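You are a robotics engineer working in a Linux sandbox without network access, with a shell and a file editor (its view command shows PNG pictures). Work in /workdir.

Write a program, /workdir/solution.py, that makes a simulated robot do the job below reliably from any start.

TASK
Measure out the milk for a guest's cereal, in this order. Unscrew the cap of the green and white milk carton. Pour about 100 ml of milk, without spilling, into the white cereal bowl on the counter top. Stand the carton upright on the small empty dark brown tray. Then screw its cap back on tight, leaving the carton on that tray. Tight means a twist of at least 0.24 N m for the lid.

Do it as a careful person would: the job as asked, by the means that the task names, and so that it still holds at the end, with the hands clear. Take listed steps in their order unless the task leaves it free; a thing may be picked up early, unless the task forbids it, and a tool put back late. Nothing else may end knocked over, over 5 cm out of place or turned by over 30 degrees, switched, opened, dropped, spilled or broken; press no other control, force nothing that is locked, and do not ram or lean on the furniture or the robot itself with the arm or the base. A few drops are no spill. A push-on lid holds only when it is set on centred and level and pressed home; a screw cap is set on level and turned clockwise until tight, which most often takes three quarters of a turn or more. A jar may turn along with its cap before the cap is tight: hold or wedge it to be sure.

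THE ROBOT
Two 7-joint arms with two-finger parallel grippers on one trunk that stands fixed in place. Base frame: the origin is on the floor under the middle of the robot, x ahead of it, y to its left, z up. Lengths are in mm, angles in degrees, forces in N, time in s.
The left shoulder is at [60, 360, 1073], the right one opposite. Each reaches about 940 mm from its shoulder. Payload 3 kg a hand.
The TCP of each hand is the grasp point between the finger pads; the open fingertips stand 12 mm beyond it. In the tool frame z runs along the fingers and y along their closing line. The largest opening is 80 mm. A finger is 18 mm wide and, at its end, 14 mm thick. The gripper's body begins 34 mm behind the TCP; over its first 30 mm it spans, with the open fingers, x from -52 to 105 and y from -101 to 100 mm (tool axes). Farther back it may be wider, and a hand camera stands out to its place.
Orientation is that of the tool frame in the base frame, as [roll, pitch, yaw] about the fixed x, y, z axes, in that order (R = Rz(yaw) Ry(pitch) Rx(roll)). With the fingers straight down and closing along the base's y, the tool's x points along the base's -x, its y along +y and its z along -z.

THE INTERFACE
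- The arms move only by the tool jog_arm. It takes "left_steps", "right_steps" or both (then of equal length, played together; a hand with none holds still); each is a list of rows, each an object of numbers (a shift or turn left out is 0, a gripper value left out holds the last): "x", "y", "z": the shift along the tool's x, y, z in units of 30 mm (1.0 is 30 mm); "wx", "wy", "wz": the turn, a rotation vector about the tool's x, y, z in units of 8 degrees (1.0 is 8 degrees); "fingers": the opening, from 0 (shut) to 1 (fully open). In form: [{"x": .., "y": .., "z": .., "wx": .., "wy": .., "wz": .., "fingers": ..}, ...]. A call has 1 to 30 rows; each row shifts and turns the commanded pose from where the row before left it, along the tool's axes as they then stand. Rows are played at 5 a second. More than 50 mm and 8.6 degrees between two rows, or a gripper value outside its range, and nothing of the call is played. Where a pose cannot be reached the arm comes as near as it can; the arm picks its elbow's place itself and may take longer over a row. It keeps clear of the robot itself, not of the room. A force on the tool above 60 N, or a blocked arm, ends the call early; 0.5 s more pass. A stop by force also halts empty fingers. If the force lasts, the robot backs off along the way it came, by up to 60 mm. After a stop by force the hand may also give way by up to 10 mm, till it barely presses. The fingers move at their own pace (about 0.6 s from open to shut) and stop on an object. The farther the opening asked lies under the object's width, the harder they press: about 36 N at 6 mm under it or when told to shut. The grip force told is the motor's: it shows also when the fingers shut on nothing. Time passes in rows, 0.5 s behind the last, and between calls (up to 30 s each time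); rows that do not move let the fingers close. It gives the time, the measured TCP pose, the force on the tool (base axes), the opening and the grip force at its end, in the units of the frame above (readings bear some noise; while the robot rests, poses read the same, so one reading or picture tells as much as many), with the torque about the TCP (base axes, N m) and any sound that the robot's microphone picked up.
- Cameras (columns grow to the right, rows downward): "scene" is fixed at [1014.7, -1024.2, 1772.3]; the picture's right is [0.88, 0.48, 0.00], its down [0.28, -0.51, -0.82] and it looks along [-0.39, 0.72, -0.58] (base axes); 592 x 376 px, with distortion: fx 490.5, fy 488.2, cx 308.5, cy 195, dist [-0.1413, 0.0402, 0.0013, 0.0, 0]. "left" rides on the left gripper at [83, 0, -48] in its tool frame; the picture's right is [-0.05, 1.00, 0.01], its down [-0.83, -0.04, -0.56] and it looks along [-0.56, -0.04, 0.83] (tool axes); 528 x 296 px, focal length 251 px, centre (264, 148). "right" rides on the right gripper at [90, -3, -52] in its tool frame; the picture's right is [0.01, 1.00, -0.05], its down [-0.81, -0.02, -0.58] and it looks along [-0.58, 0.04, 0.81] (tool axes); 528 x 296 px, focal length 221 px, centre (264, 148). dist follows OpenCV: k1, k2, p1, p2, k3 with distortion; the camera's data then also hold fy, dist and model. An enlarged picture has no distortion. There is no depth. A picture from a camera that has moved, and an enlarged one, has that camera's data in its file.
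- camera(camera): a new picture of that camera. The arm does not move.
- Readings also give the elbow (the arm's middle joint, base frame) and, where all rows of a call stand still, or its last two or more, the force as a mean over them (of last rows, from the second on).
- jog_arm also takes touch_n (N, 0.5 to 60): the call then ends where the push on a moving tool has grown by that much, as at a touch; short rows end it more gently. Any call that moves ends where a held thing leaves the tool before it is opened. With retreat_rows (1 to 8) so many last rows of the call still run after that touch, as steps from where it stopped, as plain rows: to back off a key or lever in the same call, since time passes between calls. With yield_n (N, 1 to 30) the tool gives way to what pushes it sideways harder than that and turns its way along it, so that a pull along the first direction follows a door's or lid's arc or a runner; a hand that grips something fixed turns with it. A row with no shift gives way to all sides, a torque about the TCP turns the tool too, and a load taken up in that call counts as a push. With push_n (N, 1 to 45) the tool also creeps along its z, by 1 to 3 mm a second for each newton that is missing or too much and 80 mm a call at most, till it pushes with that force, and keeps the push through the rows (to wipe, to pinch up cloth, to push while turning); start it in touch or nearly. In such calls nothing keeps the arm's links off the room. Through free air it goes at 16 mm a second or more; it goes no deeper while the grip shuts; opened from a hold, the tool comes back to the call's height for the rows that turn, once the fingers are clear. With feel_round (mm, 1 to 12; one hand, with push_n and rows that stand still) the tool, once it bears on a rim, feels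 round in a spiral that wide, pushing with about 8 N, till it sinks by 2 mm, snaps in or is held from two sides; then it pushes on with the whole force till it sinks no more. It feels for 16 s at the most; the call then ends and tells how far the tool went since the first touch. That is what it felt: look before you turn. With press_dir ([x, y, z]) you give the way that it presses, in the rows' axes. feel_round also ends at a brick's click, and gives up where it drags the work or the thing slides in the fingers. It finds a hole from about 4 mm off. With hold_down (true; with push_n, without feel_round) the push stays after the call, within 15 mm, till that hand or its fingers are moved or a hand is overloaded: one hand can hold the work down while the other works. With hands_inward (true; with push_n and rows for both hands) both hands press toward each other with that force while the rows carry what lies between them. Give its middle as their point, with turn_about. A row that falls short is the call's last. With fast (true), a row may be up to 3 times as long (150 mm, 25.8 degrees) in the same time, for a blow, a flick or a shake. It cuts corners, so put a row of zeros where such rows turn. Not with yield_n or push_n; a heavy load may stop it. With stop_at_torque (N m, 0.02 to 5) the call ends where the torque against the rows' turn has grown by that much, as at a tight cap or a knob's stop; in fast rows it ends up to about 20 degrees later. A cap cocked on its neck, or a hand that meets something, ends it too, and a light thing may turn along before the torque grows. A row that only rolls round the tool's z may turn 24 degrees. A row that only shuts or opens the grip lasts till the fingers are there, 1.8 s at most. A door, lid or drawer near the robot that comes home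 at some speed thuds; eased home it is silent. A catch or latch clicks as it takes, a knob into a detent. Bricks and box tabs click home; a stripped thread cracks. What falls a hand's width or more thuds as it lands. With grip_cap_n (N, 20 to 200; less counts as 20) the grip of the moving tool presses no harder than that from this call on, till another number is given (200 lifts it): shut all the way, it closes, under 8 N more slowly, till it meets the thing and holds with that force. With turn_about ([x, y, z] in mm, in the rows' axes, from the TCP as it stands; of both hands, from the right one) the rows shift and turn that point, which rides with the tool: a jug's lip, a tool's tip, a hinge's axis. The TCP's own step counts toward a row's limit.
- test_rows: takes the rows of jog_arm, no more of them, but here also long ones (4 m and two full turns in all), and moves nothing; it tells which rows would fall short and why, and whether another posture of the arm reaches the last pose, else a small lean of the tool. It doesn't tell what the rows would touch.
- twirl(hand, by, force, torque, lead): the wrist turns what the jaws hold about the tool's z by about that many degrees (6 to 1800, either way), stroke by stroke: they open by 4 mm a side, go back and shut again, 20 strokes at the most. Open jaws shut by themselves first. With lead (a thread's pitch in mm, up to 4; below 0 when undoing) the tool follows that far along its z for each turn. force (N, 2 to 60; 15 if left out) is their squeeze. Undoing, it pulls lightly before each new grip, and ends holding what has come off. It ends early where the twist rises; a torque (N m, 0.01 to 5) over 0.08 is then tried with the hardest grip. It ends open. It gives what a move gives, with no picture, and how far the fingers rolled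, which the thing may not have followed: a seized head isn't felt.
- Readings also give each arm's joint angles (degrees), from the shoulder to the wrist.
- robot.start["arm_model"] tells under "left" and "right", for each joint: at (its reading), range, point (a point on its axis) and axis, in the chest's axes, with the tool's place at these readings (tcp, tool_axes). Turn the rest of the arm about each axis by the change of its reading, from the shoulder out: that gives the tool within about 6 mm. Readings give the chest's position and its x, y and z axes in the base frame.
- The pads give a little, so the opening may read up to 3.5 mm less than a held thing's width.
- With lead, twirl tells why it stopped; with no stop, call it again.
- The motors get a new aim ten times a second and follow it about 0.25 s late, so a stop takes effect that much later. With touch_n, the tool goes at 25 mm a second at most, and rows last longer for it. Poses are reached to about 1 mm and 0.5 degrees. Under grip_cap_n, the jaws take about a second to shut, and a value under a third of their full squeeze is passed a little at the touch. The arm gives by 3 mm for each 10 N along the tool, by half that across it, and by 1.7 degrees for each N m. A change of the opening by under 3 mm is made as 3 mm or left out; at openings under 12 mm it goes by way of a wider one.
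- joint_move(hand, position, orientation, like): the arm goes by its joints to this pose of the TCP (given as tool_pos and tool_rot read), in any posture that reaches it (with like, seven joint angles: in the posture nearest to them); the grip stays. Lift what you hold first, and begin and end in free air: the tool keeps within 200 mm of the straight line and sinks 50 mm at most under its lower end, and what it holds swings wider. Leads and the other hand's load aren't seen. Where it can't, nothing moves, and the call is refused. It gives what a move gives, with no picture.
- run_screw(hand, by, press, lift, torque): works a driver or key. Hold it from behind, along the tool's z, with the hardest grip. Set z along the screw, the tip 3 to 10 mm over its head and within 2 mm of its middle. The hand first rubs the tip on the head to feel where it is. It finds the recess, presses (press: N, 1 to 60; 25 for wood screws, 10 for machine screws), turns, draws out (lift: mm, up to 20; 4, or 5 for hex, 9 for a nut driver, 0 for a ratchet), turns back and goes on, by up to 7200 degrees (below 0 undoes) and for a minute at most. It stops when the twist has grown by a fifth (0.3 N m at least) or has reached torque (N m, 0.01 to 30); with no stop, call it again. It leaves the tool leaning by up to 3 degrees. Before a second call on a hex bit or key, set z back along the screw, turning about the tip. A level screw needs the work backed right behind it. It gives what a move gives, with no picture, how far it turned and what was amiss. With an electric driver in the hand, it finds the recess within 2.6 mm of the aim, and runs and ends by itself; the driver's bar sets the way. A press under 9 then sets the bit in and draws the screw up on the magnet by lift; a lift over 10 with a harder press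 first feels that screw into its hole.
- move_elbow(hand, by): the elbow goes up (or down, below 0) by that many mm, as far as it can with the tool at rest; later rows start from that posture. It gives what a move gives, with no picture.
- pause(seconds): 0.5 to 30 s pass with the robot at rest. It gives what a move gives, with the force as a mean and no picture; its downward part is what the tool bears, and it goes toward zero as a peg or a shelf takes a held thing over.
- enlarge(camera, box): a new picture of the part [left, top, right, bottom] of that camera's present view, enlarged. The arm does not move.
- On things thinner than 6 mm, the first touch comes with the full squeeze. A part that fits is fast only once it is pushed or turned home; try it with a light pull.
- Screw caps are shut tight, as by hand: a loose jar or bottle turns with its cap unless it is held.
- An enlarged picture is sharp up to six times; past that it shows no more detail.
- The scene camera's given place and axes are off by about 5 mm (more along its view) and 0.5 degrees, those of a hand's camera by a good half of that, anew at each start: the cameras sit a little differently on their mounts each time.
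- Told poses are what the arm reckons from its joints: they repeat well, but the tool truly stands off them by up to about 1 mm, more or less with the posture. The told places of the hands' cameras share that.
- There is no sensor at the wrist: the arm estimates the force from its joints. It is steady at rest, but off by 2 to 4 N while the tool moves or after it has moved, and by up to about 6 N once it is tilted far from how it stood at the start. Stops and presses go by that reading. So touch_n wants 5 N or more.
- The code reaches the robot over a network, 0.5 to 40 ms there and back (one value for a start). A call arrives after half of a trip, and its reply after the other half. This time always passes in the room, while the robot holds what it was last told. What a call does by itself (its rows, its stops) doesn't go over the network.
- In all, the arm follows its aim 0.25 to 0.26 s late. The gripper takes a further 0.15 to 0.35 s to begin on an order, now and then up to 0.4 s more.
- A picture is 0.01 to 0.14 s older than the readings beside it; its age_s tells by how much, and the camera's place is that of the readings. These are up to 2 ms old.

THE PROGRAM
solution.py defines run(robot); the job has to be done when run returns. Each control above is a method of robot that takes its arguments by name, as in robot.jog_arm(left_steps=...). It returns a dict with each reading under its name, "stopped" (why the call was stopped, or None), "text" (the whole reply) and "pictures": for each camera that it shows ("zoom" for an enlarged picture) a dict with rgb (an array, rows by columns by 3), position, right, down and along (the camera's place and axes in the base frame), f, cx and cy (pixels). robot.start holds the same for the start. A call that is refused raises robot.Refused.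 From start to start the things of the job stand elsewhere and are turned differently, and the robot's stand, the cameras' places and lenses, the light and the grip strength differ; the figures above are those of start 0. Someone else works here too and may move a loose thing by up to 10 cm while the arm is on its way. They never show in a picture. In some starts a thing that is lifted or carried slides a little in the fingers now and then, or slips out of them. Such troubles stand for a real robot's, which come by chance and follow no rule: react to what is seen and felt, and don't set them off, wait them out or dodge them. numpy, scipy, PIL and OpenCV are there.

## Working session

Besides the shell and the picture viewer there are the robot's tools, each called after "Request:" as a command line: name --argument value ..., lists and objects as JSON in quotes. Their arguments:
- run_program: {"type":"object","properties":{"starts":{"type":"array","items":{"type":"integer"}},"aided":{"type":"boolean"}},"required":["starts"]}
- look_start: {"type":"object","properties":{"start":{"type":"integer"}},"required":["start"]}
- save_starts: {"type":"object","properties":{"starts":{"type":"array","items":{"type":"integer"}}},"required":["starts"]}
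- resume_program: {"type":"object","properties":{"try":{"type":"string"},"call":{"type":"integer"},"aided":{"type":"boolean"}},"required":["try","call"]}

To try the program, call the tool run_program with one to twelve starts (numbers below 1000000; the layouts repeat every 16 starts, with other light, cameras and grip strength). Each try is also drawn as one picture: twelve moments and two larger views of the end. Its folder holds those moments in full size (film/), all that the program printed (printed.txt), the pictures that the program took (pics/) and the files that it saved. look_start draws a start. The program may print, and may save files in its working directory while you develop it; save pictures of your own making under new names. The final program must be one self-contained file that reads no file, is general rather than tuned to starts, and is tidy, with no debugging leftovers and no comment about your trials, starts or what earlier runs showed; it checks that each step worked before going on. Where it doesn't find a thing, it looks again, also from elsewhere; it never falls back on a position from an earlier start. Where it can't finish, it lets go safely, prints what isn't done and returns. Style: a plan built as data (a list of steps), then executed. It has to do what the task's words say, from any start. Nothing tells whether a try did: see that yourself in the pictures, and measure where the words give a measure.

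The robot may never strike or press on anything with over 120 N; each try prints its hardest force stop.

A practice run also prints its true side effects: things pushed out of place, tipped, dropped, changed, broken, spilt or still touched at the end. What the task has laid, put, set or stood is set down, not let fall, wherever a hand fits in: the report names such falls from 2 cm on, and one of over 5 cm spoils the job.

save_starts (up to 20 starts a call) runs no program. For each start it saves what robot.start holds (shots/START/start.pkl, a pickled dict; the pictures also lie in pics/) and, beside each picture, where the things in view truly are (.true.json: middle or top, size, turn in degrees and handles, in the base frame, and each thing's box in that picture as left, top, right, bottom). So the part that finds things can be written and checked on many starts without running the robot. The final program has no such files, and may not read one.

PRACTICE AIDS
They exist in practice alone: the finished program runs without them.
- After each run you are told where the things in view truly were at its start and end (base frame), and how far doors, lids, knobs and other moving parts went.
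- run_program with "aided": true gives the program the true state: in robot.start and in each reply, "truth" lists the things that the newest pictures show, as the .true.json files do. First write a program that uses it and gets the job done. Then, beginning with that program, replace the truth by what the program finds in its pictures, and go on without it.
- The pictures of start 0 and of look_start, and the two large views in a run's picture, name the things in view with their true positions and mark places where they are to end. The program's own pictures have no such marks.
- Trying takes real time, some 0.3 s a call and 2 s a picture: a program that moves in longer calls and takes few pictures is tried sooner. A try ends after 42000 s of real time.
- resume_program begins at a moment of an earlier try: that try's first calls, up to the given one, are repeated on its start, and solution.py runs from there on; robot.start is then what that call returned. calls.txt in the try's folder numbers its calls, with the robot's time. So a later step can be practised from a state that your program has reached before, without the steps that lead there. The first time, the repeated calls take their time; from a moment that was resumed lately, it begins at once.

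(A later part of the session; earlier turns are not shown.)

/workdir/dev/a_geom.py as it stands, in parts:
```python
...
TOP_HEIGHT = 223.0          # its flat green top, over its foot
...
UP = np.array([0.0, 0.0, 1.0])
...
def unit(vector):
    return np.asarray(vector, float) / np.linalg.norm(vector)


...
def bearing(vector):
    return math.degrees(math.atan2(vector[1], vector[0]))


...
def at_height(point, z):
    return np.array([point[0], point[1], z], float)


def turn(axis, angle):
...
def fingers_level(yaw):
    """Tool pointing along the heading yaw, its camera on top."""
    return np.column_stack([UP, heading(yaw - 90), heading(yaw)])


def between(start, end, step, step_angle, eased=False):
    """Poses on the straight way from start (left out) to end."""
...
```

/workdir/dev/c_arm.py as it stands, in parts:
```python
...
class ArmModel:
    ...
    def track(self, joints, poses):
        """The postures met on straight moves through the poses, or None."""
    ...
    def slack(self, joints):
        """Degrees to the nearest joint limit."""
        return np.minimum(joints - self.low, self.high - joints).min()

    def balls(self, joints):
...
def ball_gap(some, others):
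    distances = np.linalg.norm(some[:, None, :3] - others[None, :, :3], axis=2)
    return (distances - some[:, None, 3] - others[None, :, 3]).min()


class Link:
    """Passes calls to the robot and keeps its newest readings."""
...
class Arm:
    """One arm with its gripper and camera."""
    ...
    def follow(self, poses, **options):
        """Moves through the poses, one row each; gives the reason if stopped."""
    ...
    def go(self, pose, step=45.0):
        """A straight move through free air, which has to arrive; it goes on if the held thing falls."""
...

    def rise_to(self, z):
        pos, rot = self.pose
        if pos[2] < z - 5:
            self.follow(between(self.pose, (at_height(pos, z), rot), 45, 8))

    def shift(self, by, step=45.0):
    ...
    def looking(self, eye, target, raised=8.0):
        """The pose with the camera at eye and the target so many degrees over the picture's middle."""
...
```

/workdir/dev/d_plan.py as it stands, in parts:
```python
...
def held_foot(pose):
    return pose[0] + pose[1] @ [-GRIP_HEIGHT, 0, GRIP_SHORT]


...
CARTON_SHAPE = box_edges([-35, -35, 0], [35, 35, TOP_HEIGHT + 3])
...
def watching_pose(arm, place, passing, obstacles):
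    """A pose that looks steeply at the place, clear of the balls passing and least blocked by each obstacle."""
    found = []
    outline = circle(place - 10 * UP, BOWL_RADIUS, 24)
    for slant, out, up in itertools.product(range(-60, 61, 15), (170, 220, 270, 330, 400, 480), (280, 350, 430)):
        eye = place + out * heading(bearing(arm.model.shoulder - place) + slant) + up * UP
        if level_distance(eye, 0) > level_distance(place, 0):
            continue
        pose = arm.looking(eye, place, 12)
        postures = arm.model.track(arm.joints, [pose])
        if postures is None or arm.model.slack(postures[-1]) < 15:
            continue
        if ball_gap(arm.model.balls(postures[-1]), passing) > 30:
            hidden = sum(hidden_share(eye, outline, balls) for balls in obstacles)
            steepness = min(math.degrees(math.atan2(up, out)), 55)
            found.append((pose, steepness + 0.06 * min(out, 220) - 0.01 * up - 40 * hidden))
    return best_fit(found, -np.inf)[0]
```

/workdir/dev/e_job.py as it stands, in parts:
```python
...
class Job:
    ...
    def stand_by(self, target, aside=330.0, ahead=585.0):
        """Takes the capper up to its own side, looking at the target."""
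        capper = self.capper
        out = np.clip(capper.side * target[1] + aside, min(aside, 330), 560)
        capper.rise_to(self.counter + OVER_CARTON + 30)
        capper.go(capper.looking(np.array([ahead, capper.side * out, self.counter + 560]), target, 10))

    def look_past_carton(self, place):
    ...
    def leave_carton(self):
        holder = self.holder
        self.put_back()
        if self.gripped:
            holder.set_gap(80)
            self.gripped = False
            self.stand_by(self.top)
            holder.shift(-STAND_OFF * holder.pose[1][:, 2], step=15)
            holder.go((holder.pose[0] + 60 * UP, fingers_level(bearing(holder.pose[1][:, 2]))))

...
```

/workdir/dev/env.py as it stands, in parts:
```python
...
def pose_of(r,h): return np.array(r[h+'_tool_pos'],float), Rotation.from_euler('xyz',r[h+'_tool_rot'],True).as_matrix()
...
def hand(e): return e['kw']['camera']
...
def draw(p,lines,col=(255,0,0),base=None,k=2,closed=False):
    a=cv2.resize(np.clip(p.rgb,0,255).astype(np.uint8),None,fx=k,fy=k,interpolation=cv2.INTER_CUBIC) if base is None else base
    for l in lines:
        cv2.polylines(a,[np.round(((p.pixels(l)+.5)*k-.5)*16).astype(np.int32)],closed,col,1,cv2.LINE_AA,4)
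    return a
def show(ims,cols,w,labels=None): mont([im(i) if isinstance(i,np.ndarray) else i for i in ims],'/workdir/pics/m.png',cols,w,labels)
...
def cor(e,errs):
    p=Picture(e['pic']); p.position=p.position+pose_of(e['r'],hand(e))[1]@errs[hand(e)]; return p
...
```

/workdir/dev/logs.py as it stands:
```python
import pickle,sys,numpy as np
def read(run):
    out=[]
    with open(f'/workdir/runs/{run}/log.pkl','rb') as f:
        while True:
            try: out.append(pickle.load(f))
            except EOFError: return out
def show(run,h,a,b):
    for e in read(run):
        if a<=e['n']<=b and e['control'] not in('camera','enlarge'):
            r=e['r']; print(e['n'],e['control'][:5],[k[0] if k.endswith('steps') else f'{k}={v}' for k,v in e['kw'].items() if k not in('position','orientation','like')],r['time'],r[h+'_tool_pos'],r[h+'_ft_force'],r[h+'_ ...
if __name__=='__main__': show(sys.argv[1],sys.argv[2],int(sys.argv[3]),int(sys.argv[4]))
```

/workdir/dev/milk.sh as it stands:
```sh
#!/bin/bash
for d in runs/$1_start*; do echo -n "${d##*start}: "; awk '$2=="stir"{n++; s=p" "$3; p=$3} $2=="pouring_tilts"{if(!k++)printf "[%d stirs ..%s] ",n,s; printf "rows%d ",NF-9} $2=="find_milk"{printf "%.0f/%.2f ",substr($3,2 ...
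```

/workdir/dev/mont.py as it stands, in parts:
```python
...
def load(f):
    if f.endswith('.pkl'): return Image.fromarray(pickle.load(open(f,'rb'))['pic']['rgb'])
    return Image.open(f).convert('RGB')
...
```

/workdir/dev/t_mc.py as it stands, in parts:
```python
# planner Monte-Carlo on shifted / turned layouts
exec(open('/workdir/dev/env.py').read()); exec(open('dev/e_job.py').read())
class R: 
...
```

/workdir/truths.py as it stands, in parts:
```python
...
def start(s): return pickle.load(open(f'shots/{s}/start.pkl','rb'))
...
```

```bash
cd /workdir; cat dev/t_bowl.py; cat dev/env.py; cat dev/t_milk.py; dev/milk.sh 020; dev/milk.sh 018; python3 dev/t_bowl.py 020; diff /tmp/d_plan_old.py dev/d_plan.py
```

```text
# python3 dev/t_bowl.py RUNNO : last bowl picture of each try, ticks at the 80 / 100 / 120 ml levels
exec(open('/workdir/dev/env.py').read())
import glob
ims=[];labs=[]
for d in sorted(glob.glob(f'runs/{sys.argv[1]}_start*')):
    run=os.path.basename(d)
    if not os.path.exists(d+'/state_pour_milk.pkl'): continue
    st=pickle.load(open(d+'/state_pour_milk.pkl','rb'))
    es=pics(run,'measure_milk'); e=es[-1]; p=cor(e,st['lens']); bowl=Bowl(*st['bowl'])
    a=None
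    far=bearing(bowl.rim-p.position)
    for ml,col in ((80,(0,0,255)),(100,(0,200,0)),(120,(255,0,0))):
        dep=np.interp(ml,BOWL_FILLS[::-1],BOWL_DEPTHS[::-1]); r=np.interp(dep,BOWL_DEPTHS,BOWL_RADII)
        a=draw(p,[arc(bowl.rim-dep*UP,r,far+o,6,4) for o in range(-90,91,45)],col,a)
    h,w=a.shape[:2]; ims.append(a[40:h-40,w//2-300:w//2+300]); labs.append(run)
    L=read(run); fz=[(x['n'],x['r']['right_ft_force'][2]) for x in L if x['control']=='pause']
    print(run,fz)
show(ims,4,400,labs)
import sys,os,time; sys.path.insert(0,'/workdir'); sys.path.insert(0,'/workdir/dev'); os.chdir('/workdir')
for _f in ('a_geom.py','b_pic.py','b_see.py','b_milk.py','c_arm.py','d_plan.py'):
    if os.path.exists('dev/'+_f): exec(compile(open('dev/'+_f).read(),_f,'exec'))
import truths,pickle
from logs import read
from mont import mont, Image
np.set_printoptions(precision=1,suppress=True,linewidth=200)
def pose_of(r,h): return np.array(r[h+'_tool_pos'],float), Rotation.from_euler('xyz',r[h+'_tool_rot'],True).as_matrix()
def pics(run,tag=None): return [e for e in read(run) if e['pic'] is not None and (tag is None or e['tag']==tag)]
def hand(e): return e['kw']['camera']
def tr(e): return {t['name']:t for t in e['truth'] or []}
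def im(a): return Image.fromarray(np.clip(a,0,255).astype(np.uint8))
def draw(p,lines,col=(255,0,0),base=None,k=2,closed=False):
    a=cv2.resize(np.clip(p.rgb,0,255).astype(np.uint8),None,fx=k,fy=k,interpolation=cv2.INTER_CUBIC) if base is None else base
    for l in lines:
        cv2.polylines(a,[np.round(((p.pixels(l)+.5)*k-.5)*16).astype(np.int32)],closed,col,1,cv2.LINE_AA,4)
    return a
def show(ims,cols,w,labels=None): mont([im(i) if isinstance(i,np.ndarray) else i for i in ims],'/workdir/pics/m.png',cols,w,labels)
def lens_errors(run):
    out={}
    for e in pics(run,'fingers'):
        h=hand(e); out[h]=find_lens_error(Picture(e['pic']).seen_from(pose_of(e['r'],h)),e['r'][h+'_finger_gap'])
    return out
def cor(e,errs):
    p=Picture(e['pic']); p.position=p.position+pose_of(e['r'],hand(e))[1]@errs[hand(e)]; return p
def tcarton(e):
    c=tr(e)['milk carton']; return Carton(at_height(c['centre'],(c['foot_top_z'][0]+c['foot_top_z'][1]-233+c['centre'][2]-116.5)/3),c['yaw'])
exec(open('/workdir/dev/env.py').read())
def state(run,step): return pickle.load(open(f'/workdir/runs/{run}/state_{step}.pkl','rb'))
MODEL=ArmModel(pickle.load(open('shots/0/start.pkl','rb')),'right')
def masked(e,st):
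    p=cor(e,st['lens']); pos,rot=pose_of(e['r'],'right')
    return p.behind([*(pos+laden_parts(0)@rot.T),*ball_shapes(MODEL.balls(np.array(e['r']['right_joint angles'])))])
TRUE={'011_start100':(55,91),'011_start101':(22,46),'011_start102':(58,93),'011_start103':(20,42),'011_start104':(19,42),'011_start106':(28,50),'011_start107':(51,84),'011_start109':(71,120),'011_start112':(48,85),'011_start115':(16,41),'013_start100':(137,137),'013_start102':(130,130),'013_start104':(117,117),'013_start107':(138,138),'013_start109':(150,150),'013_start112':(121,121)}
for run,true in TRUE.items():
    st=state(run,'unscrew_cap'); P=[e for e in read(run) if e['control']=='enlarge']
    G=lambda *t:[masked(e,st) for e in P if e['tag'] in t]
    p0=G('empty')[0]; b0=fit_bowl(p0,Bowl(*st['bowl']))[0]; bowl,m=fit_rim(p0,b0)
    fits=[fit_rim(p,bowl) for p in G('search')[-2:]+G('flow1')[:2]+G('rest1')[:1]+G('full')[:1]]
    off=[fit_rim(p0,bowl._replace(rim=bowl.rim+d*heading(a)))[1] for d in (20,50) for a in range(0,360,90)]
    o='%s %s rim %.2f min %.2f shift %.1f off %.2f |'%(run[2:3]+run[-4:],true,m,min(f[1] for f in fits),max(level_distance(f[0].rim,bowl.rim) for f in fits),max(off))
    for t in ('empty','rest1','rest2','full','late'):
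        ps=G(t)[-2:]
        if ps: o+=' %s %.0f(%.2f)'%(t[0]+t[-1],*find_milk(ps,bowl))
    print(o)
216: [15 stirs ..0.017 0.088] rows14 61/0.41 60/0.41 (571>570) | rows9 117/0.65 113/0.62 (510>586) | T273
217: [13 stirs ..0.014 0.09] rows14 55/0.14 53/0.17 (657>645) | rows11 109/0.51 113/0.57 (592>660) | T282
218: [13 stirs ..0.03 0.172] rows14 68/0.38 69/0.35 (675>687) | rows7 103/0.52 101/0.55 (618>688) | T276{121 FAILURE the left hand did not arrive (out of reach) ['clear_hands', 'leave_carton', 's} {121 > recover 191.9} 
219: [15 stirs ..0.015 0.123] rows14 57/0.48 58/0.43 (576>572) | rows10 107/0.51 105/0.57 (514>578) | T259{128 FAILURE the left hand did not arrive (out of reach) ['clear_hands', 'leave_carton', 's} {128 > recover 220.9} 
220: [14 stirs ..0.044 0.101] rows14 71/0.30 70/0.35 (629>643) | rows7 107/0.27 103/0.12 102/0.04 132/0.04 125/0.03 102/0.01 110/0.04 (573>643) | T266
221: [10 stirs ..0.009 0.052] rows14 62/0.26 62/0.29 (780>782) | rows9 104/0.62 105/0.70 (720>787) | T273
222: [14 stirs ..0.011 0.076] rows14 75/0.34 77/0.33 (626>649) | rows5 102/0.19 101/0.19 (573>651) | T265
223: [11 stirs ..0.014 0.051] rows14 53/0.59 53/0.58 (752>742) | rows11 111/0.78 108/0.91 (689>751) | T272
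226: [11 stirs ..0.019 0.052] rows14 45/0.44 48/0.47 (752>735) | rows12 102/0.62 98/0.71 (687>733) | T273
227: [15 stirs ..0.022 0.069] rows14 49/0.45 48/0.38 (573>554) | rows12 109/0.70 108/0.71 (506>564) | T242{128 FAILURE the right hand did not arrive (out of reach) ['perform', 'clear_hands', 'leave} {128 > recover 187.6} {128 FAILURE joint_move was refused: it found no way there; nothing moved ['survey_again', } {128 FAILURE joint_move was refused: it found no way there; nothing moved ['park', 'swing',} {128 FAILURE joint_move was refused: it found no way there; nothing moved ['swing', 'swing'} {129 FAILURE joint_move was refused: it found no way there; nothing moved ['swing', 'swing'} {130 FAILURE joint_move was refused: it found no way there; nothing moved ['park', 'swing',} {130 FAILURE joint_move was refused: it found no way there; nothing moved ['swing', 'swing'} {131 FAILURE joint_move was refused: it found no way there; nothing moved ['swing', 'swing'} 
228: [12 stirs ..0.014 0.052] rows15 75/0.24 75/0.23 (717>737) | rows6 138/0.06 92/0.01 92/0.04 93/0.11 94/0.12 95/0.13 95/0.12 (662>737) | T283
231: [15 stirs ..0.014 0.083] rows14 79/0.13 80/0.14 81/0.14 82/0.15 81/0.13 81/0.11 81/0.08 (573>573) | rows10 133/0.45 131/0.41 (513>609) | T273
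208: [15 stirs ..0.021 0.152] rows14 76/0.62 76/0.65 (576>598) | rows6 98/0.24 100/0.36 (522>597) | T259
209: [10 stirs ..0.01 0.052] rows14 50/0.39 50/0.38 (778>765) | rows12 99/0.34 98/0.41 (715>762) | T276
210: [15 stirs ..0.014 0.098] rows14 60/0.67 60/0.61 (571>571) | rows10 98/0.59 102/0.62 (511>573) | T272
211: [13 stirs ..0.019 0.072] rows14 60/0.28 63/0.36 (675>679) | rows8 104/0.59 105/0.59 (616>685) | T249
212: [12 stirs ..0.01 0.11] rows14 73/0.60 72/0.58 (714>730) | rows6 108/0.36 103/0.25 (658>733) | T276
213: [13 stirs ..0.027 0.152] rows14 68/0.27 69/0.31 (675>687) | rows7 104/0.65 103/0.47 (618>691) | T273
214: [13 stirs ..0.011 0.067] rows14 52/0.46 52/0.44 (673>661) | rows11 114/0.81 115/0.79 (608>678) | T266
215: [10 stirs ..0.01 0.075] rows14 53/0.39 52/0.36 (780>769) | rows11 106/0.52 106/0.55 (717>776) | T273
020_start216 [(84, -6.5), (86, -6.5), (91, -5.6), (93, -5.6)]
020_start217 [(88, -7.1), (90, -7.0), (95, -8.6), (97, -8.7)]
020_start218 [(78, -9.5), (80, -9.4), (85, -7.8), (87, -7.6)]
020_start219 [(84, -7.3), (86, -7.3), (91, -8.0), (93, -8.0)]
020_start220 [(79, -7.1), (81, -7.1), (86, -7.1), (88, -7.2), (90, -7.0), (92, -7.1), (94, -7.1), (96, -7.2), (98, -7.1)]
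020_start221 [(72, -10.9), (74, -10.7), (79, -11.1), (81, -11.2)]
020_start222 [(83, -4.0), (85, -4.2), (90, -3.5), (92, -3.5)]
020_start223 [(74, -9.4), (76, -9.3), (81, -10.0), (83, -10.2)]
020_start226 [(74, -10.5), (76, -10.5), (81, -10.2), (83, -10.3)]
020_start227 [(83, -8.9), (85, -9.1), (90, -7.9), (92, -8.0)]
020_start228 [(76, -6.6), (78, -6.5), (83, -6.8), (85, -6.8), (87, -6.8), (89, -6.8), (91, -6.8), (93, -6.8), (95, -6.8)]
020_start231 [(83, -7.8), (85, -7.8), (87, -7.8), (89, -7.7), (91, -7.7), (93, -7.8), (95, -7.7), (100, -8.5), (102, -8.5)]
197,201c197,200
< def sight_gap(eye, points, balls):
<     """Least distance from the balls to the lines of sight from the eye to the points."""
<     parts = np.linspace(0, 1, 25)[:, None, None]
<     along = (eye + parts * (points - eye)).reshape(-1, 3)
<     return ball_gap(np.column_stack([along, np.zeros(len(along))]), balls)
---
> def hidden_share(eye, points, balls):
>     """The share of the points that the balls hide from the eye."""
>     along = eye + np.linspace(0, 1, 25)[:, None, None] * (points - eye)
>     return (np.linalg.norm(along[..., None, :] - balls[:, :3], axis=-1) < balls[:, 3]).any(axis=(0, 2)).mean()
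204,205c203,204
< def watching_pose(arm, bowl, passing, staying):
<     """A pose that looks steeply into the bowl, clear of the balls passing and not blocked by those staying."""
---
> def watching_pose(arm, place, passing, obstacles):
>     """A pose that looks steeply at the place, clear of the balls passing and least blocked by each obstacle."""
207,210c206,209
<     inside = circle(bowl.rim - 25 * UP, 0.8 * bowl.radius, 8)
<     for slant, out, up in itertools.product(range(-60, 61, 15), (170, 220, 270, 330, 400), (280, 350)):
<         eye = bowl.rim + out * heading(bearing(arm.model.shoulder - bowl.rim) + slant) + up * UP
<         if level_distance(eye, 0) > level_distance(bowl.rim, 0):
---
>     outline = circle(place - 10 * UP, BOWL_RADIUS, 24)
>     for slant, out, up in itertools.product(range(-60, 61, 15), (170, 220, 270, 330, 400, 480), (280, 350, 430)):
>         eye = place + out * heading(bearing(arm.model.shoulder - place) + slant) + up * UP
>         if level_distance(eye, 0) > level_distance(place, 0):
212c211
<         pose = arm.looking(eye, bowl.rim, 12)
---
>         pose = arm.looking(eye, place, 12)
217,218c216,218
<             blocked = max(0.0, 5 - sight_gap(eye, inside, staying))
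<             found.append((pose, min(math.degrees(math.atan2(up, out)), 50) + 0.01 * out - blocked))
---
>             hidden = sum(hidden_share(eye, outline, balls) for balls in obstacles)
>             steepness = min(math.degrees(math.atan2(up, out)), 55)
>             found.append((pose, steepness + 0.06 * min(out, 220) - 0.01 * up - 40 * hidden))
220d219
< 
```

View /workdir/pics/m.png

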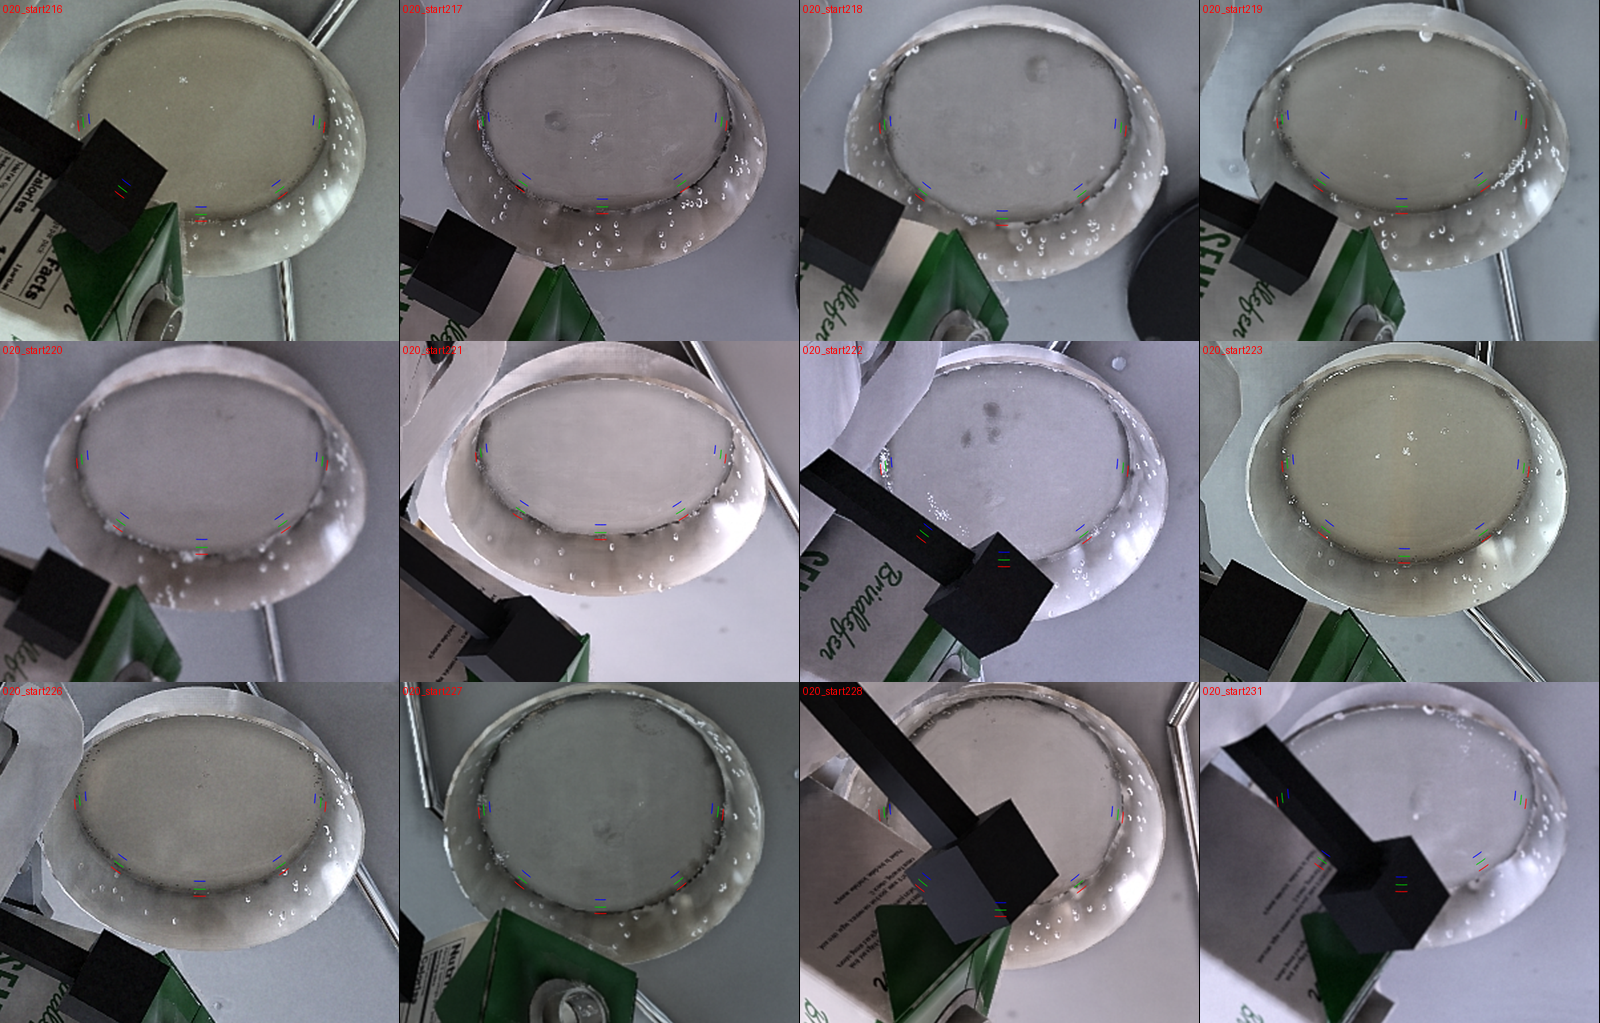

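```bash
cd /workdir; sed -n 1,60p dev/a_geom.py; cat > /tmp/h.py <<'E'
exec(open('/workdir/dev/env.py').read())
ims=[];labs=[]
for s in (217,223,226,221):
    run=f'020_start{s}'
    es=[e for e in read(run) if e['control']=='camera' and hand(e)=='right' and e['tag']!='survey']
    print(s,[(e['n'],e['tag']) for e in es])
    for e in (es[0],es[len(es)//2],es[-4],es[-1]): ims.append(e['pic']['rgb']); labs.append(f"{s} {e['n']} {e['tag']}")
show(ims,4,420,labs)
E
python3 /tmp/h.py; for s in 217 223 226 221; do grep find_sag runs/020_start$s/notes.txt | awk '{printf "%s:%s ",$1,$3}'; echo; done
```

```text
import contextlib
import copy
import itertools
import math
from collections import namedtuple

import cv2
import numpy as np
from scipy import ndimage, optimize
from scipy.spatial.transform import Rotation

# --------------------------------------------------------------------------
# Shapes (mm). Every place and height is measured anew; these give the forms.
# --------------------------------------------------------------------------

CARTON_HALF = 33.2          # half the carton's width
TOP_HEIGHT = 223.0          # its flat green top, over its foot
BAND_DEPTH = 6.7            # the green reaches this far down two sides ...
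FLAP_DEPTH = 33.0           # ... and, in a triangle, this far down the other two
NECK_HEIGHT = 233.5
CAP_RIM = 226.3             # lower edge of the cap when it is tight
COLLAR_RADIUS = 15.7
NECK_RADIUS = 10.9
CAP_RADIUS = 13.5
CAP_HEIGHT = 10.0
BOWL_RADIUS = 67.5
BOWL_HEIGHT = 56.0
# Its inside, by depth under the rim: the radius, and the milk (ml) in a pool whose edge lies there.
BOWL_DEPTHS, BOWL_RADII, BOWL_FILLS = np.array([
    [0, 66, 340], [10, 61.5, 230], [21, 55, 134], [25, 52, 102], [28, 49.4, 80], [31, 46.7, 60],
    [34, 44, 41], [37, 40.8, 25], [42, 36, 0]]).T
TRAY_HALF = np.array([85.0, 55.0])
TRAY_HEIGHT = 12.0
TRAY_FLOOR = 4.0

UP = np.array([0.0, 0.0, 1.0])

Carton = namedtuple("Carton", "foot yaw")       # middle of its underside
Bowl = namedtuple("Bowl", "rim radius")         # middle of its rim
Tray = namedtuple("Tray", "middle yaw")         # at the height of its rim
Cap = namedtuple("Cap", "middle upright")


class Failure(Exception):
    """A step could not be done."""


# --------------------------------------------------------------------------
# Geometry. A pose is a pair: position and rotation matrix.
# --------------------------------------------------------------------------

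def unit(vector):
    return np.asarray(vector, float) / np.linalg.norm(vector)


def heading(yaw):
    return np.array([math.cos(math.radians(yaw)), math.sin(math.radians(yaw)), 0.0])


def bearing(vector):
217 [(24, 'move_carton'), (26, 'move_carton'), (48, 'carry_to_bowl'), (50, 'carry_to_bowl'), (54, 'pour_milk'), (61, 'find_brink'), (68, 'find_brink'), (75, 'find_brink'), (82, 'find_brink'), (92, 'pour_milk'), (99, 'pour_milk'), (104, 'stand_on_tray'), (106, 'stand_on_tray'), (108, 'stand_on_tray')]
223 [(39, 'carry_to_bowl'), (41, 'carry_to_bowl'), (45, 'pour_milk'), (52, 'find_brink'), (59, 'find_brink'), (66, 'find_brink'), (78, 'pour_milk'), (85, 'pour_milk'), (90, 'stand_on_tray'), (92, 'stand_on_tray'), (94, 'stand_on_tray')]
226 [(39, 'carry_to_bowl'), (41, 'carry_to_bowl'), (45, 'pour_milk'), (52, 'find_brink'), (59, 'find_brink'), (66, 'find_brink'), (78, 'pour_milk'), (85, 'pour_milk'), (90, 'stand_on_tray'), (92, 'stand_on_tray'), (94, 'stand_on_tray'), (96, 'stand_on_tray')]
221 [(39, 'carry_to_bowl'), (41, 'carry_to_bowl'), (45, 'pour_milk'), (52, 'find_brink'), (59, 'find_brink'), (66, 'find_brink'), (76, 'pour_milk'), (83, 'pour_milk'), (88, 'stand_on_tray'), (90, 'stand_on_tray'), (92, 'stand_on_tray')]
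24:3.0 26:0.0 48:0.0 50:0.0 54:0.0 61:2.0 68:0.0 75:0.0 82:2.0 92:0.0 99:0.0 104:3.0 106:0.0 108:0.0 
39:0.0 41:0.0 45:0.0 52:0.0 59:8.0 66:8.0 78:8.0 85:8.0 90:8.0 92:8.0 94:8.0 
39:1.0 41:1.0 45:7.0 52:12.0 59:11.0 66:12.0 78:22.0 85:22.0 90:28.0 92:28.0 94:30.0 96:30.0 
39:0.0 41:0.0 45:0.0 52:0.0 59:0.0 66:0.0 76:0.0 83:0.0 88:0.0 90:0.0 92:0.0 
```

View /workdir/pics/m.png

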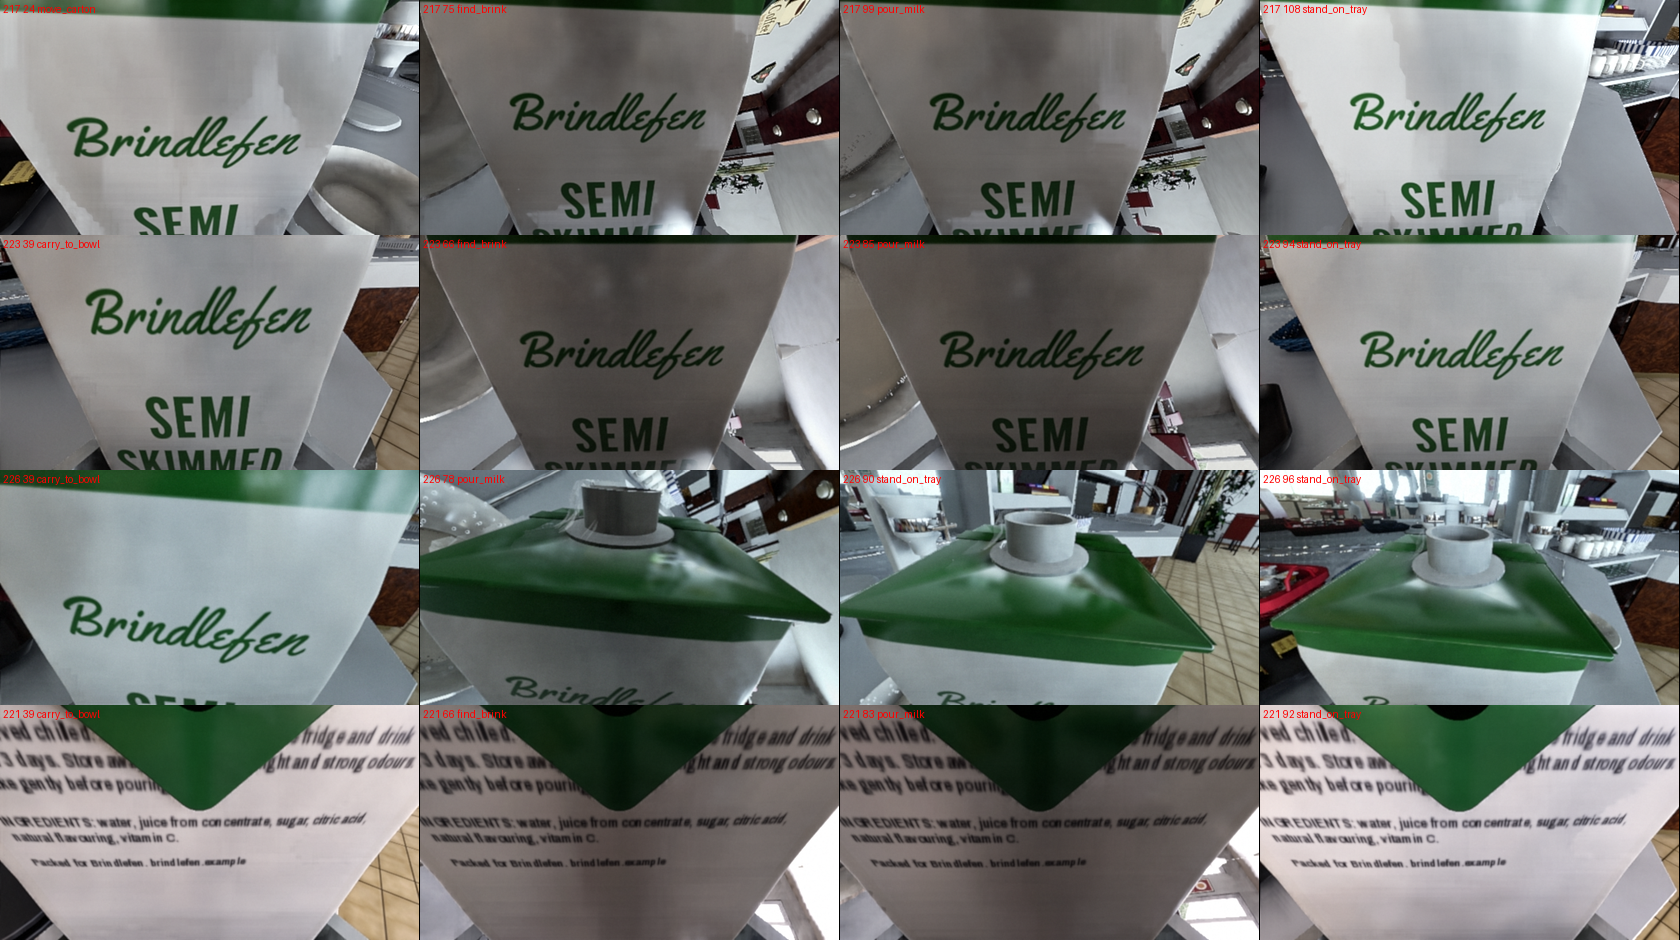

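```bash
cd /workdir; cat > /tmp/h2.py <<'E'
exec(open('/workdir/dev/env.py').read())
import glob
ims=[];labs=[]
for d in sorted(glob.glob('runs/018_start*')+glob.glob('runs/020_start*')):
    run=os.path.basename(d); L=read(run); st=pickle.load(open(d+'/state_stand_on_tray.pkl','rb')); s2=pickle.load(open(d+'/state_screw_cap_on.pkl','rb'))
    es=[e for e in L if e['control']=='enlarge' and e['tag']=='stand_on_tray']
    e=es[-2]; p=cor(e,st['lens']); pos,rot=pose_of(e['r'],'right'); foot=held_foot((pos,rot)); top=foot+TOP_HEIGHT*UP; ray=unit(top-p.position)
    off=s2['carton'][0]-st['carton'][0]
    print(run[-3:],st['tray'][0].round(),round(st['tray'][1]),'head',round(bearing(rot[:,2])),'view',round(bearing(ray)),'elev',round(math.degrees(math.asin(-ray[2]))),'fwd %.1f lat %.1f'%(off@rot[:,2],off@rot[:,1]))
    if run[-3:] in ('217','223','226','221','216','227'): ims.append(draw(p,[foot+CARTON_SHAPE[CARTON_SHAPE[:,2]==0]@turn(UP,bearing(rot[:,2])).T][:0])); labs.append(run)
show(ims,3,528,labs)
E
python3 /tmp/h2.py
```

```text
208 [553. 213. 895.] 103 head 13 view -88 elev 43 fwd 1.2 lat 1.4
209 [640. 159. 902.] 81 head -9 view -73 elev 42 fwd 3.6 lat -0.2
210 [583. 194. 897.] 81 head -8 view -83 elev 42 fwd 5.1 lat -0.7
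211 [419. 394. 900.] 105 head 31 view -126 elev 55 fwd 3.9 lat -0.3
212 [610.  55. 886.] 10 head 10 view -78 elev 41 fwd 1.1 lat -0.3
213 [561. 204. 886.] 81 head -9 view -86 elev 42 fwd 3.9 lat -0.3
214 [551. 174. 885.] 95 head 4 view -88 elev 42 fwd 3.2 lat 0.0
215 [560. 282. 901.] 99 head 9 view -87 elev 46 fwd 0.4 lat 0.6
216 [606. 240. 893.] 94 head 4 view -86 elev 43 fwd 1.1 lat 0.6
217 [639.  72. 889.] 79 head -10 view -81 elev 42 fwd 13.7 lat 0.8
218 [539. 233. 901.] 94 head 5 view -98 elev 42 fwd 2.9 lat 0.8
219 [576. 249. 885.] 85 head -5 view -91 elev 44 fwd 3.4 lat -0.0
220 [596. 206. 894.] 87 head -3 view -88 elev 43 fwd 5.8 lat 1.4
221 [583. 110. 892.] 79 head -11 view -91 elev 43 fwd 3.3 lat -0.4
222 [588.  99. 895.] 80 head -10 view -90 elev 40 fwd 2.1 lat 0.8
223 [597. 138. 884.] 79 head -11 view -88 elev 42 fwd 9.2 lat 0.7
226 [579. 195. 897.] 81 head -9 view -91 elev 40 fwd 11.1 lat 1.3
227 [422. 396. 901.] 105 head 30 view -136 elev 52 fwd 3.5 lat 0.9
228 [612.  55. 883.] 10 head 10 view -86 elev 41 fwd 3.9 lat 0.1
231 [563. 282. 895.] 99 head 9 view -94 elev 47 fwd 4.6 lat 1.5
```

View /workdir/pics/m.png

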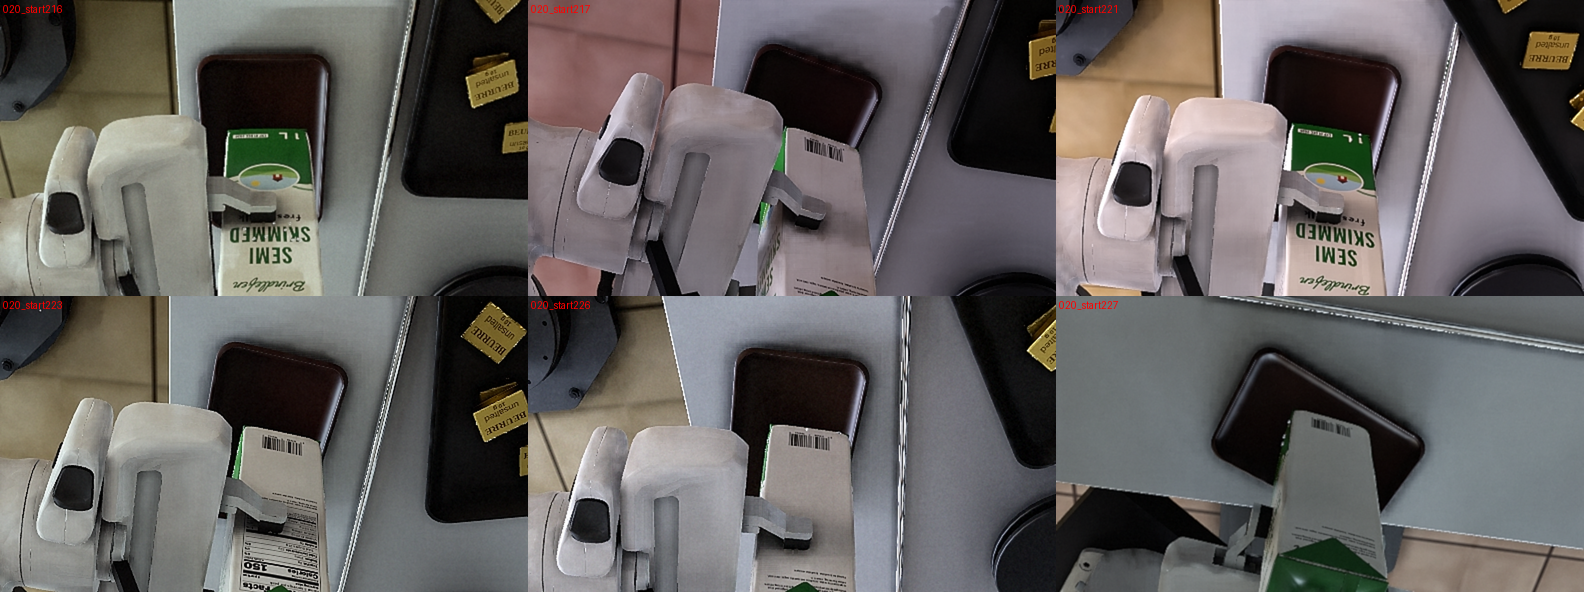

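```bash
cd /workdir; cp dev/e_job.py /tmp/e_job_020.py; cp dev/d_plan.py /tmp/d_plan_020.py; python3 - <<'E'
import re
def sub(f,a,b):
    s=open(f).read(); assert s.count(a)==1,(f,a,s.count(a)); open(f,'w').write(s.replace(a,b))
J='dev/e_job.py'; P='dev/d_plan.py'; A='dev/c_arm.py'; M='dev/b_milk.py'
# 4, 5
sub(A,'''    def rise_to(self, z):
        pos, rot = self.pose
        if pos[2] < z - 5:
            self.follow(between(self.pose, (at_height(pos, z), rot), 45, 8))
''','''    def go_toward(self, pose):
        """A straight move through free air that may fall short."""
        self.follow(between(self.pose, pose, 45, 8))

    def rise_to(self, z):
        pos, rot = self.pose
        if pos[2] < z - 5:
            self.go_toward((at_height(pos, z), rot))

    def posture_at(self, pose):
        """The posture after a straight move to the pose, or None if that is beyond easy reach."""
        postures = self.model.track(self.joints, [pose])
        return postures[-1] if postures and self.model.slack(postures[-1]) >= 15 else None
''')
sub(J,'''            holder.go((holder.pose[0] + 60 * UP, fingers_level(bearing(holder.pose[1][:, 2]))))''',
'''            holder.go_toward((holder.pose[0] + 60 * UP, fingers_level(bearing(holder.pose[1][:, 2]))))''')
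sub(J,'''        capper.go(capper.looking(np.array([ahead, capper.side * out, self.counter + 560]), target, 10))
''','''        for back in (0, 45, 90):
            pose = capper.looking(np.array([ahead - back, capper.side * out, self.counter + 560]), target, 10)
            if capper.posture_at(pose) is not None:
                break
        capper.go(pose)
''')
sub(P,'''        postures = arm.model.track(arm.joints, [pose])
        if postures is None or arm.model.slack(postures[-1]) < 15:
            continue
        if ball_gap(arm.model.balls(postures[-1]), passing) > 30:
''','''        posture = arm.posture_at(pose)
        if posture is not None and ball_gap(arm.model.balls(posture), passing) > 30:
''')
E
cat > /tmp/sb.py <<'E'
exec(open('/workdir/dev/env.py').read())
import glob
class R: Refused=Exception
for d in sorted(glob.glob('runs/020_start*')):
    run=os.path.basename(d); L=read(run); r=R(); r.start=truths.start(int(run[-3:])%16); link=Link(r); arm=Arm(link,'left')
    st=pickle.load(open(d+'/state_screw_cap_on.pkl','rb')); s0=pickle.load(open(d+'/state_survey.pkl','rb')); o=run[-3:]
    for tag,target,aside,ahead in (('take_carton',s0['carton'][0]+TOP_HEIGHT*UP,420,400),('stand_on_tray',st['tray'][0]+120*UP,330,585),('clear_hands',st['carton'][0]+TOP_HEIGHT*UP,330,585)):
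        i=[k for k,e in enumerate(L) if e['tag']==tag and 'left_steps' in e['kw']][0]
        link.readings.update(L[i-1]['r']); out=np.clip(target[1]+aside,330,560); o+=' | '+tag[:5]
        for back in (0,45,90):
            pose=arm.looking(np.array([ahead-back,out,st['counter']+560]),target,10); ps=arm.model.track(arm.joints,[pose])
            if ps: j=np.minimum(ps[-1]-arm.model.low,arm.model.high-ps[-1]); o+=' %d(j%d)'%(j.min(),j.argmin()+1)
            else: o+=' -'
    k=[k for k,e in enumerate(L) if e['tag']=='clear_hands' and 'left_steps' in e['kw']]
    print(o,np.array(L[k[min(1,len(k)-1)]]['r']['left_joint angles']).round())
E
python3 /tmp/sb.py; python3 dev/logs.py 020_start218 left 116 122
```

```text
216 | take_ 69(j2) 61(j2) 54(j2) | stand 28(j4) 40(j4) 49(j4) | clear 21(j4) 37(j4) 47(j4) [  -5.   12.  -19.   51.   28.  118. -100.]
217 | take_ 68(j2) 61(j2) 53(j2) | stand 27(j4) 41(j4) 51(j4) | clear 27(j4) 42(j4) 53(j4) [ -3.  12.  -0.  51.  24. 114. -70.]
218 | take_ 69(j2) 61(j2) 54(j2) | stand - 27(j4) 40(j4) | clear - 20(j4) 38(j4) [ -14.   27.  -13.   24.   30.  139. -102.]
219 | take_ 64(j2) 56(j2) 49(j2) | stand 33(j4) 45(j4) 54(j4) | clear 27(j4) 42(j4) 52(j4) [-14.  27. -18.  27.  38. 136. -92.]
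220 | take_ 70(j4) 62(j2) 55(j2) | stand 13(j4) 32(j4) 44(j4) | clear - 30(j4) 43(j4) [ -8.  15. -14.  46.  27. 122. -96.]
221 | take_ 69(j2) 61(j2) 54(j2) | stand 33(j4) 44(j4) 53(j4) | clear 30(j4) 43(j4) 53(j4) [ -6.   7.  -0.  59.  21. 112. -86.]
222 | take_ 70(j2) 62(j2) 55(j2) | stand 32(j4) 44(j4) 53(j4) | clear 30(j4) 43(j4) 53(j4) [ -6.  20.  -6.  36.  34. 129. -79.]
223 | take_ 66(j2) 58(j2) 51(j2) | stand 34(j4) 46(j4) 55(j4) | clear 32(j4) 45(j4) 55(j4) [ -5.   9.  -7.  56.  27. 116. -89.]
226 | take_ 68(j2) 60(j2) 53(j2) | stand 26(j4) 40(j4) 50(j4) | clear 21(j4) 37(j4) 48(j4) [-13.  22. -12.  33.  37. 131. -91.]
227 | take_ 61(j4) 67(j4) 60(j2) | stand 45(j4) 57(j4) 64(j4) | clear 35(j4) 50(j4) 59(j4) [  21.    8.  -48.   56.   13.  126. -156.]
228 | take_ 66(j2) 58(j2) 51(j2) | stand 35(j4) 47(j4) 57(j4) | clear 35(j4) 48(j4) 58(j4) [  3.   5.  -3.  63.  22. 106. -78.]
231 | take_ 68(j2) 61(j2) 54(j2) | stand 32(j4) 42(j4) 50(j4) | clear 24(j4) 38(j4) 47(j4) [-16.  27. -12.  25.  32. 132. -95.]
116 jog_a ['l'] 186.2 [498.9, 244.6, 1222.6] [-1.2, 0.7, -0.8] 41.1 0.0 
118 jog_a ['r'] 187.3 [498.7, 244.5, 1223.2] [-0.4, 0.0, -0.2] 41.1 0.1 
119 jog_a ['l'] 188.1 [498.6, 244.7, 1239.1] [0.8, -1.5, 0.0] 41.1 0.1 
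120 jog_a ['l'] 191.2 [566.2, 449.5, 1417.9] [-1.5, 1.4, -0.5] 41.1 0.1 
121 jog_a ['l'] 191.9 [565.8, 450.8, 1417.7] [-1.5, 0.7, 0.3] 41.1 0.1 
122 joint ['hand=left'] 195.1 [420.0, 400.1, 1338.8] [-1.4, 0.9, -1.4] 41.1 0.1 
```

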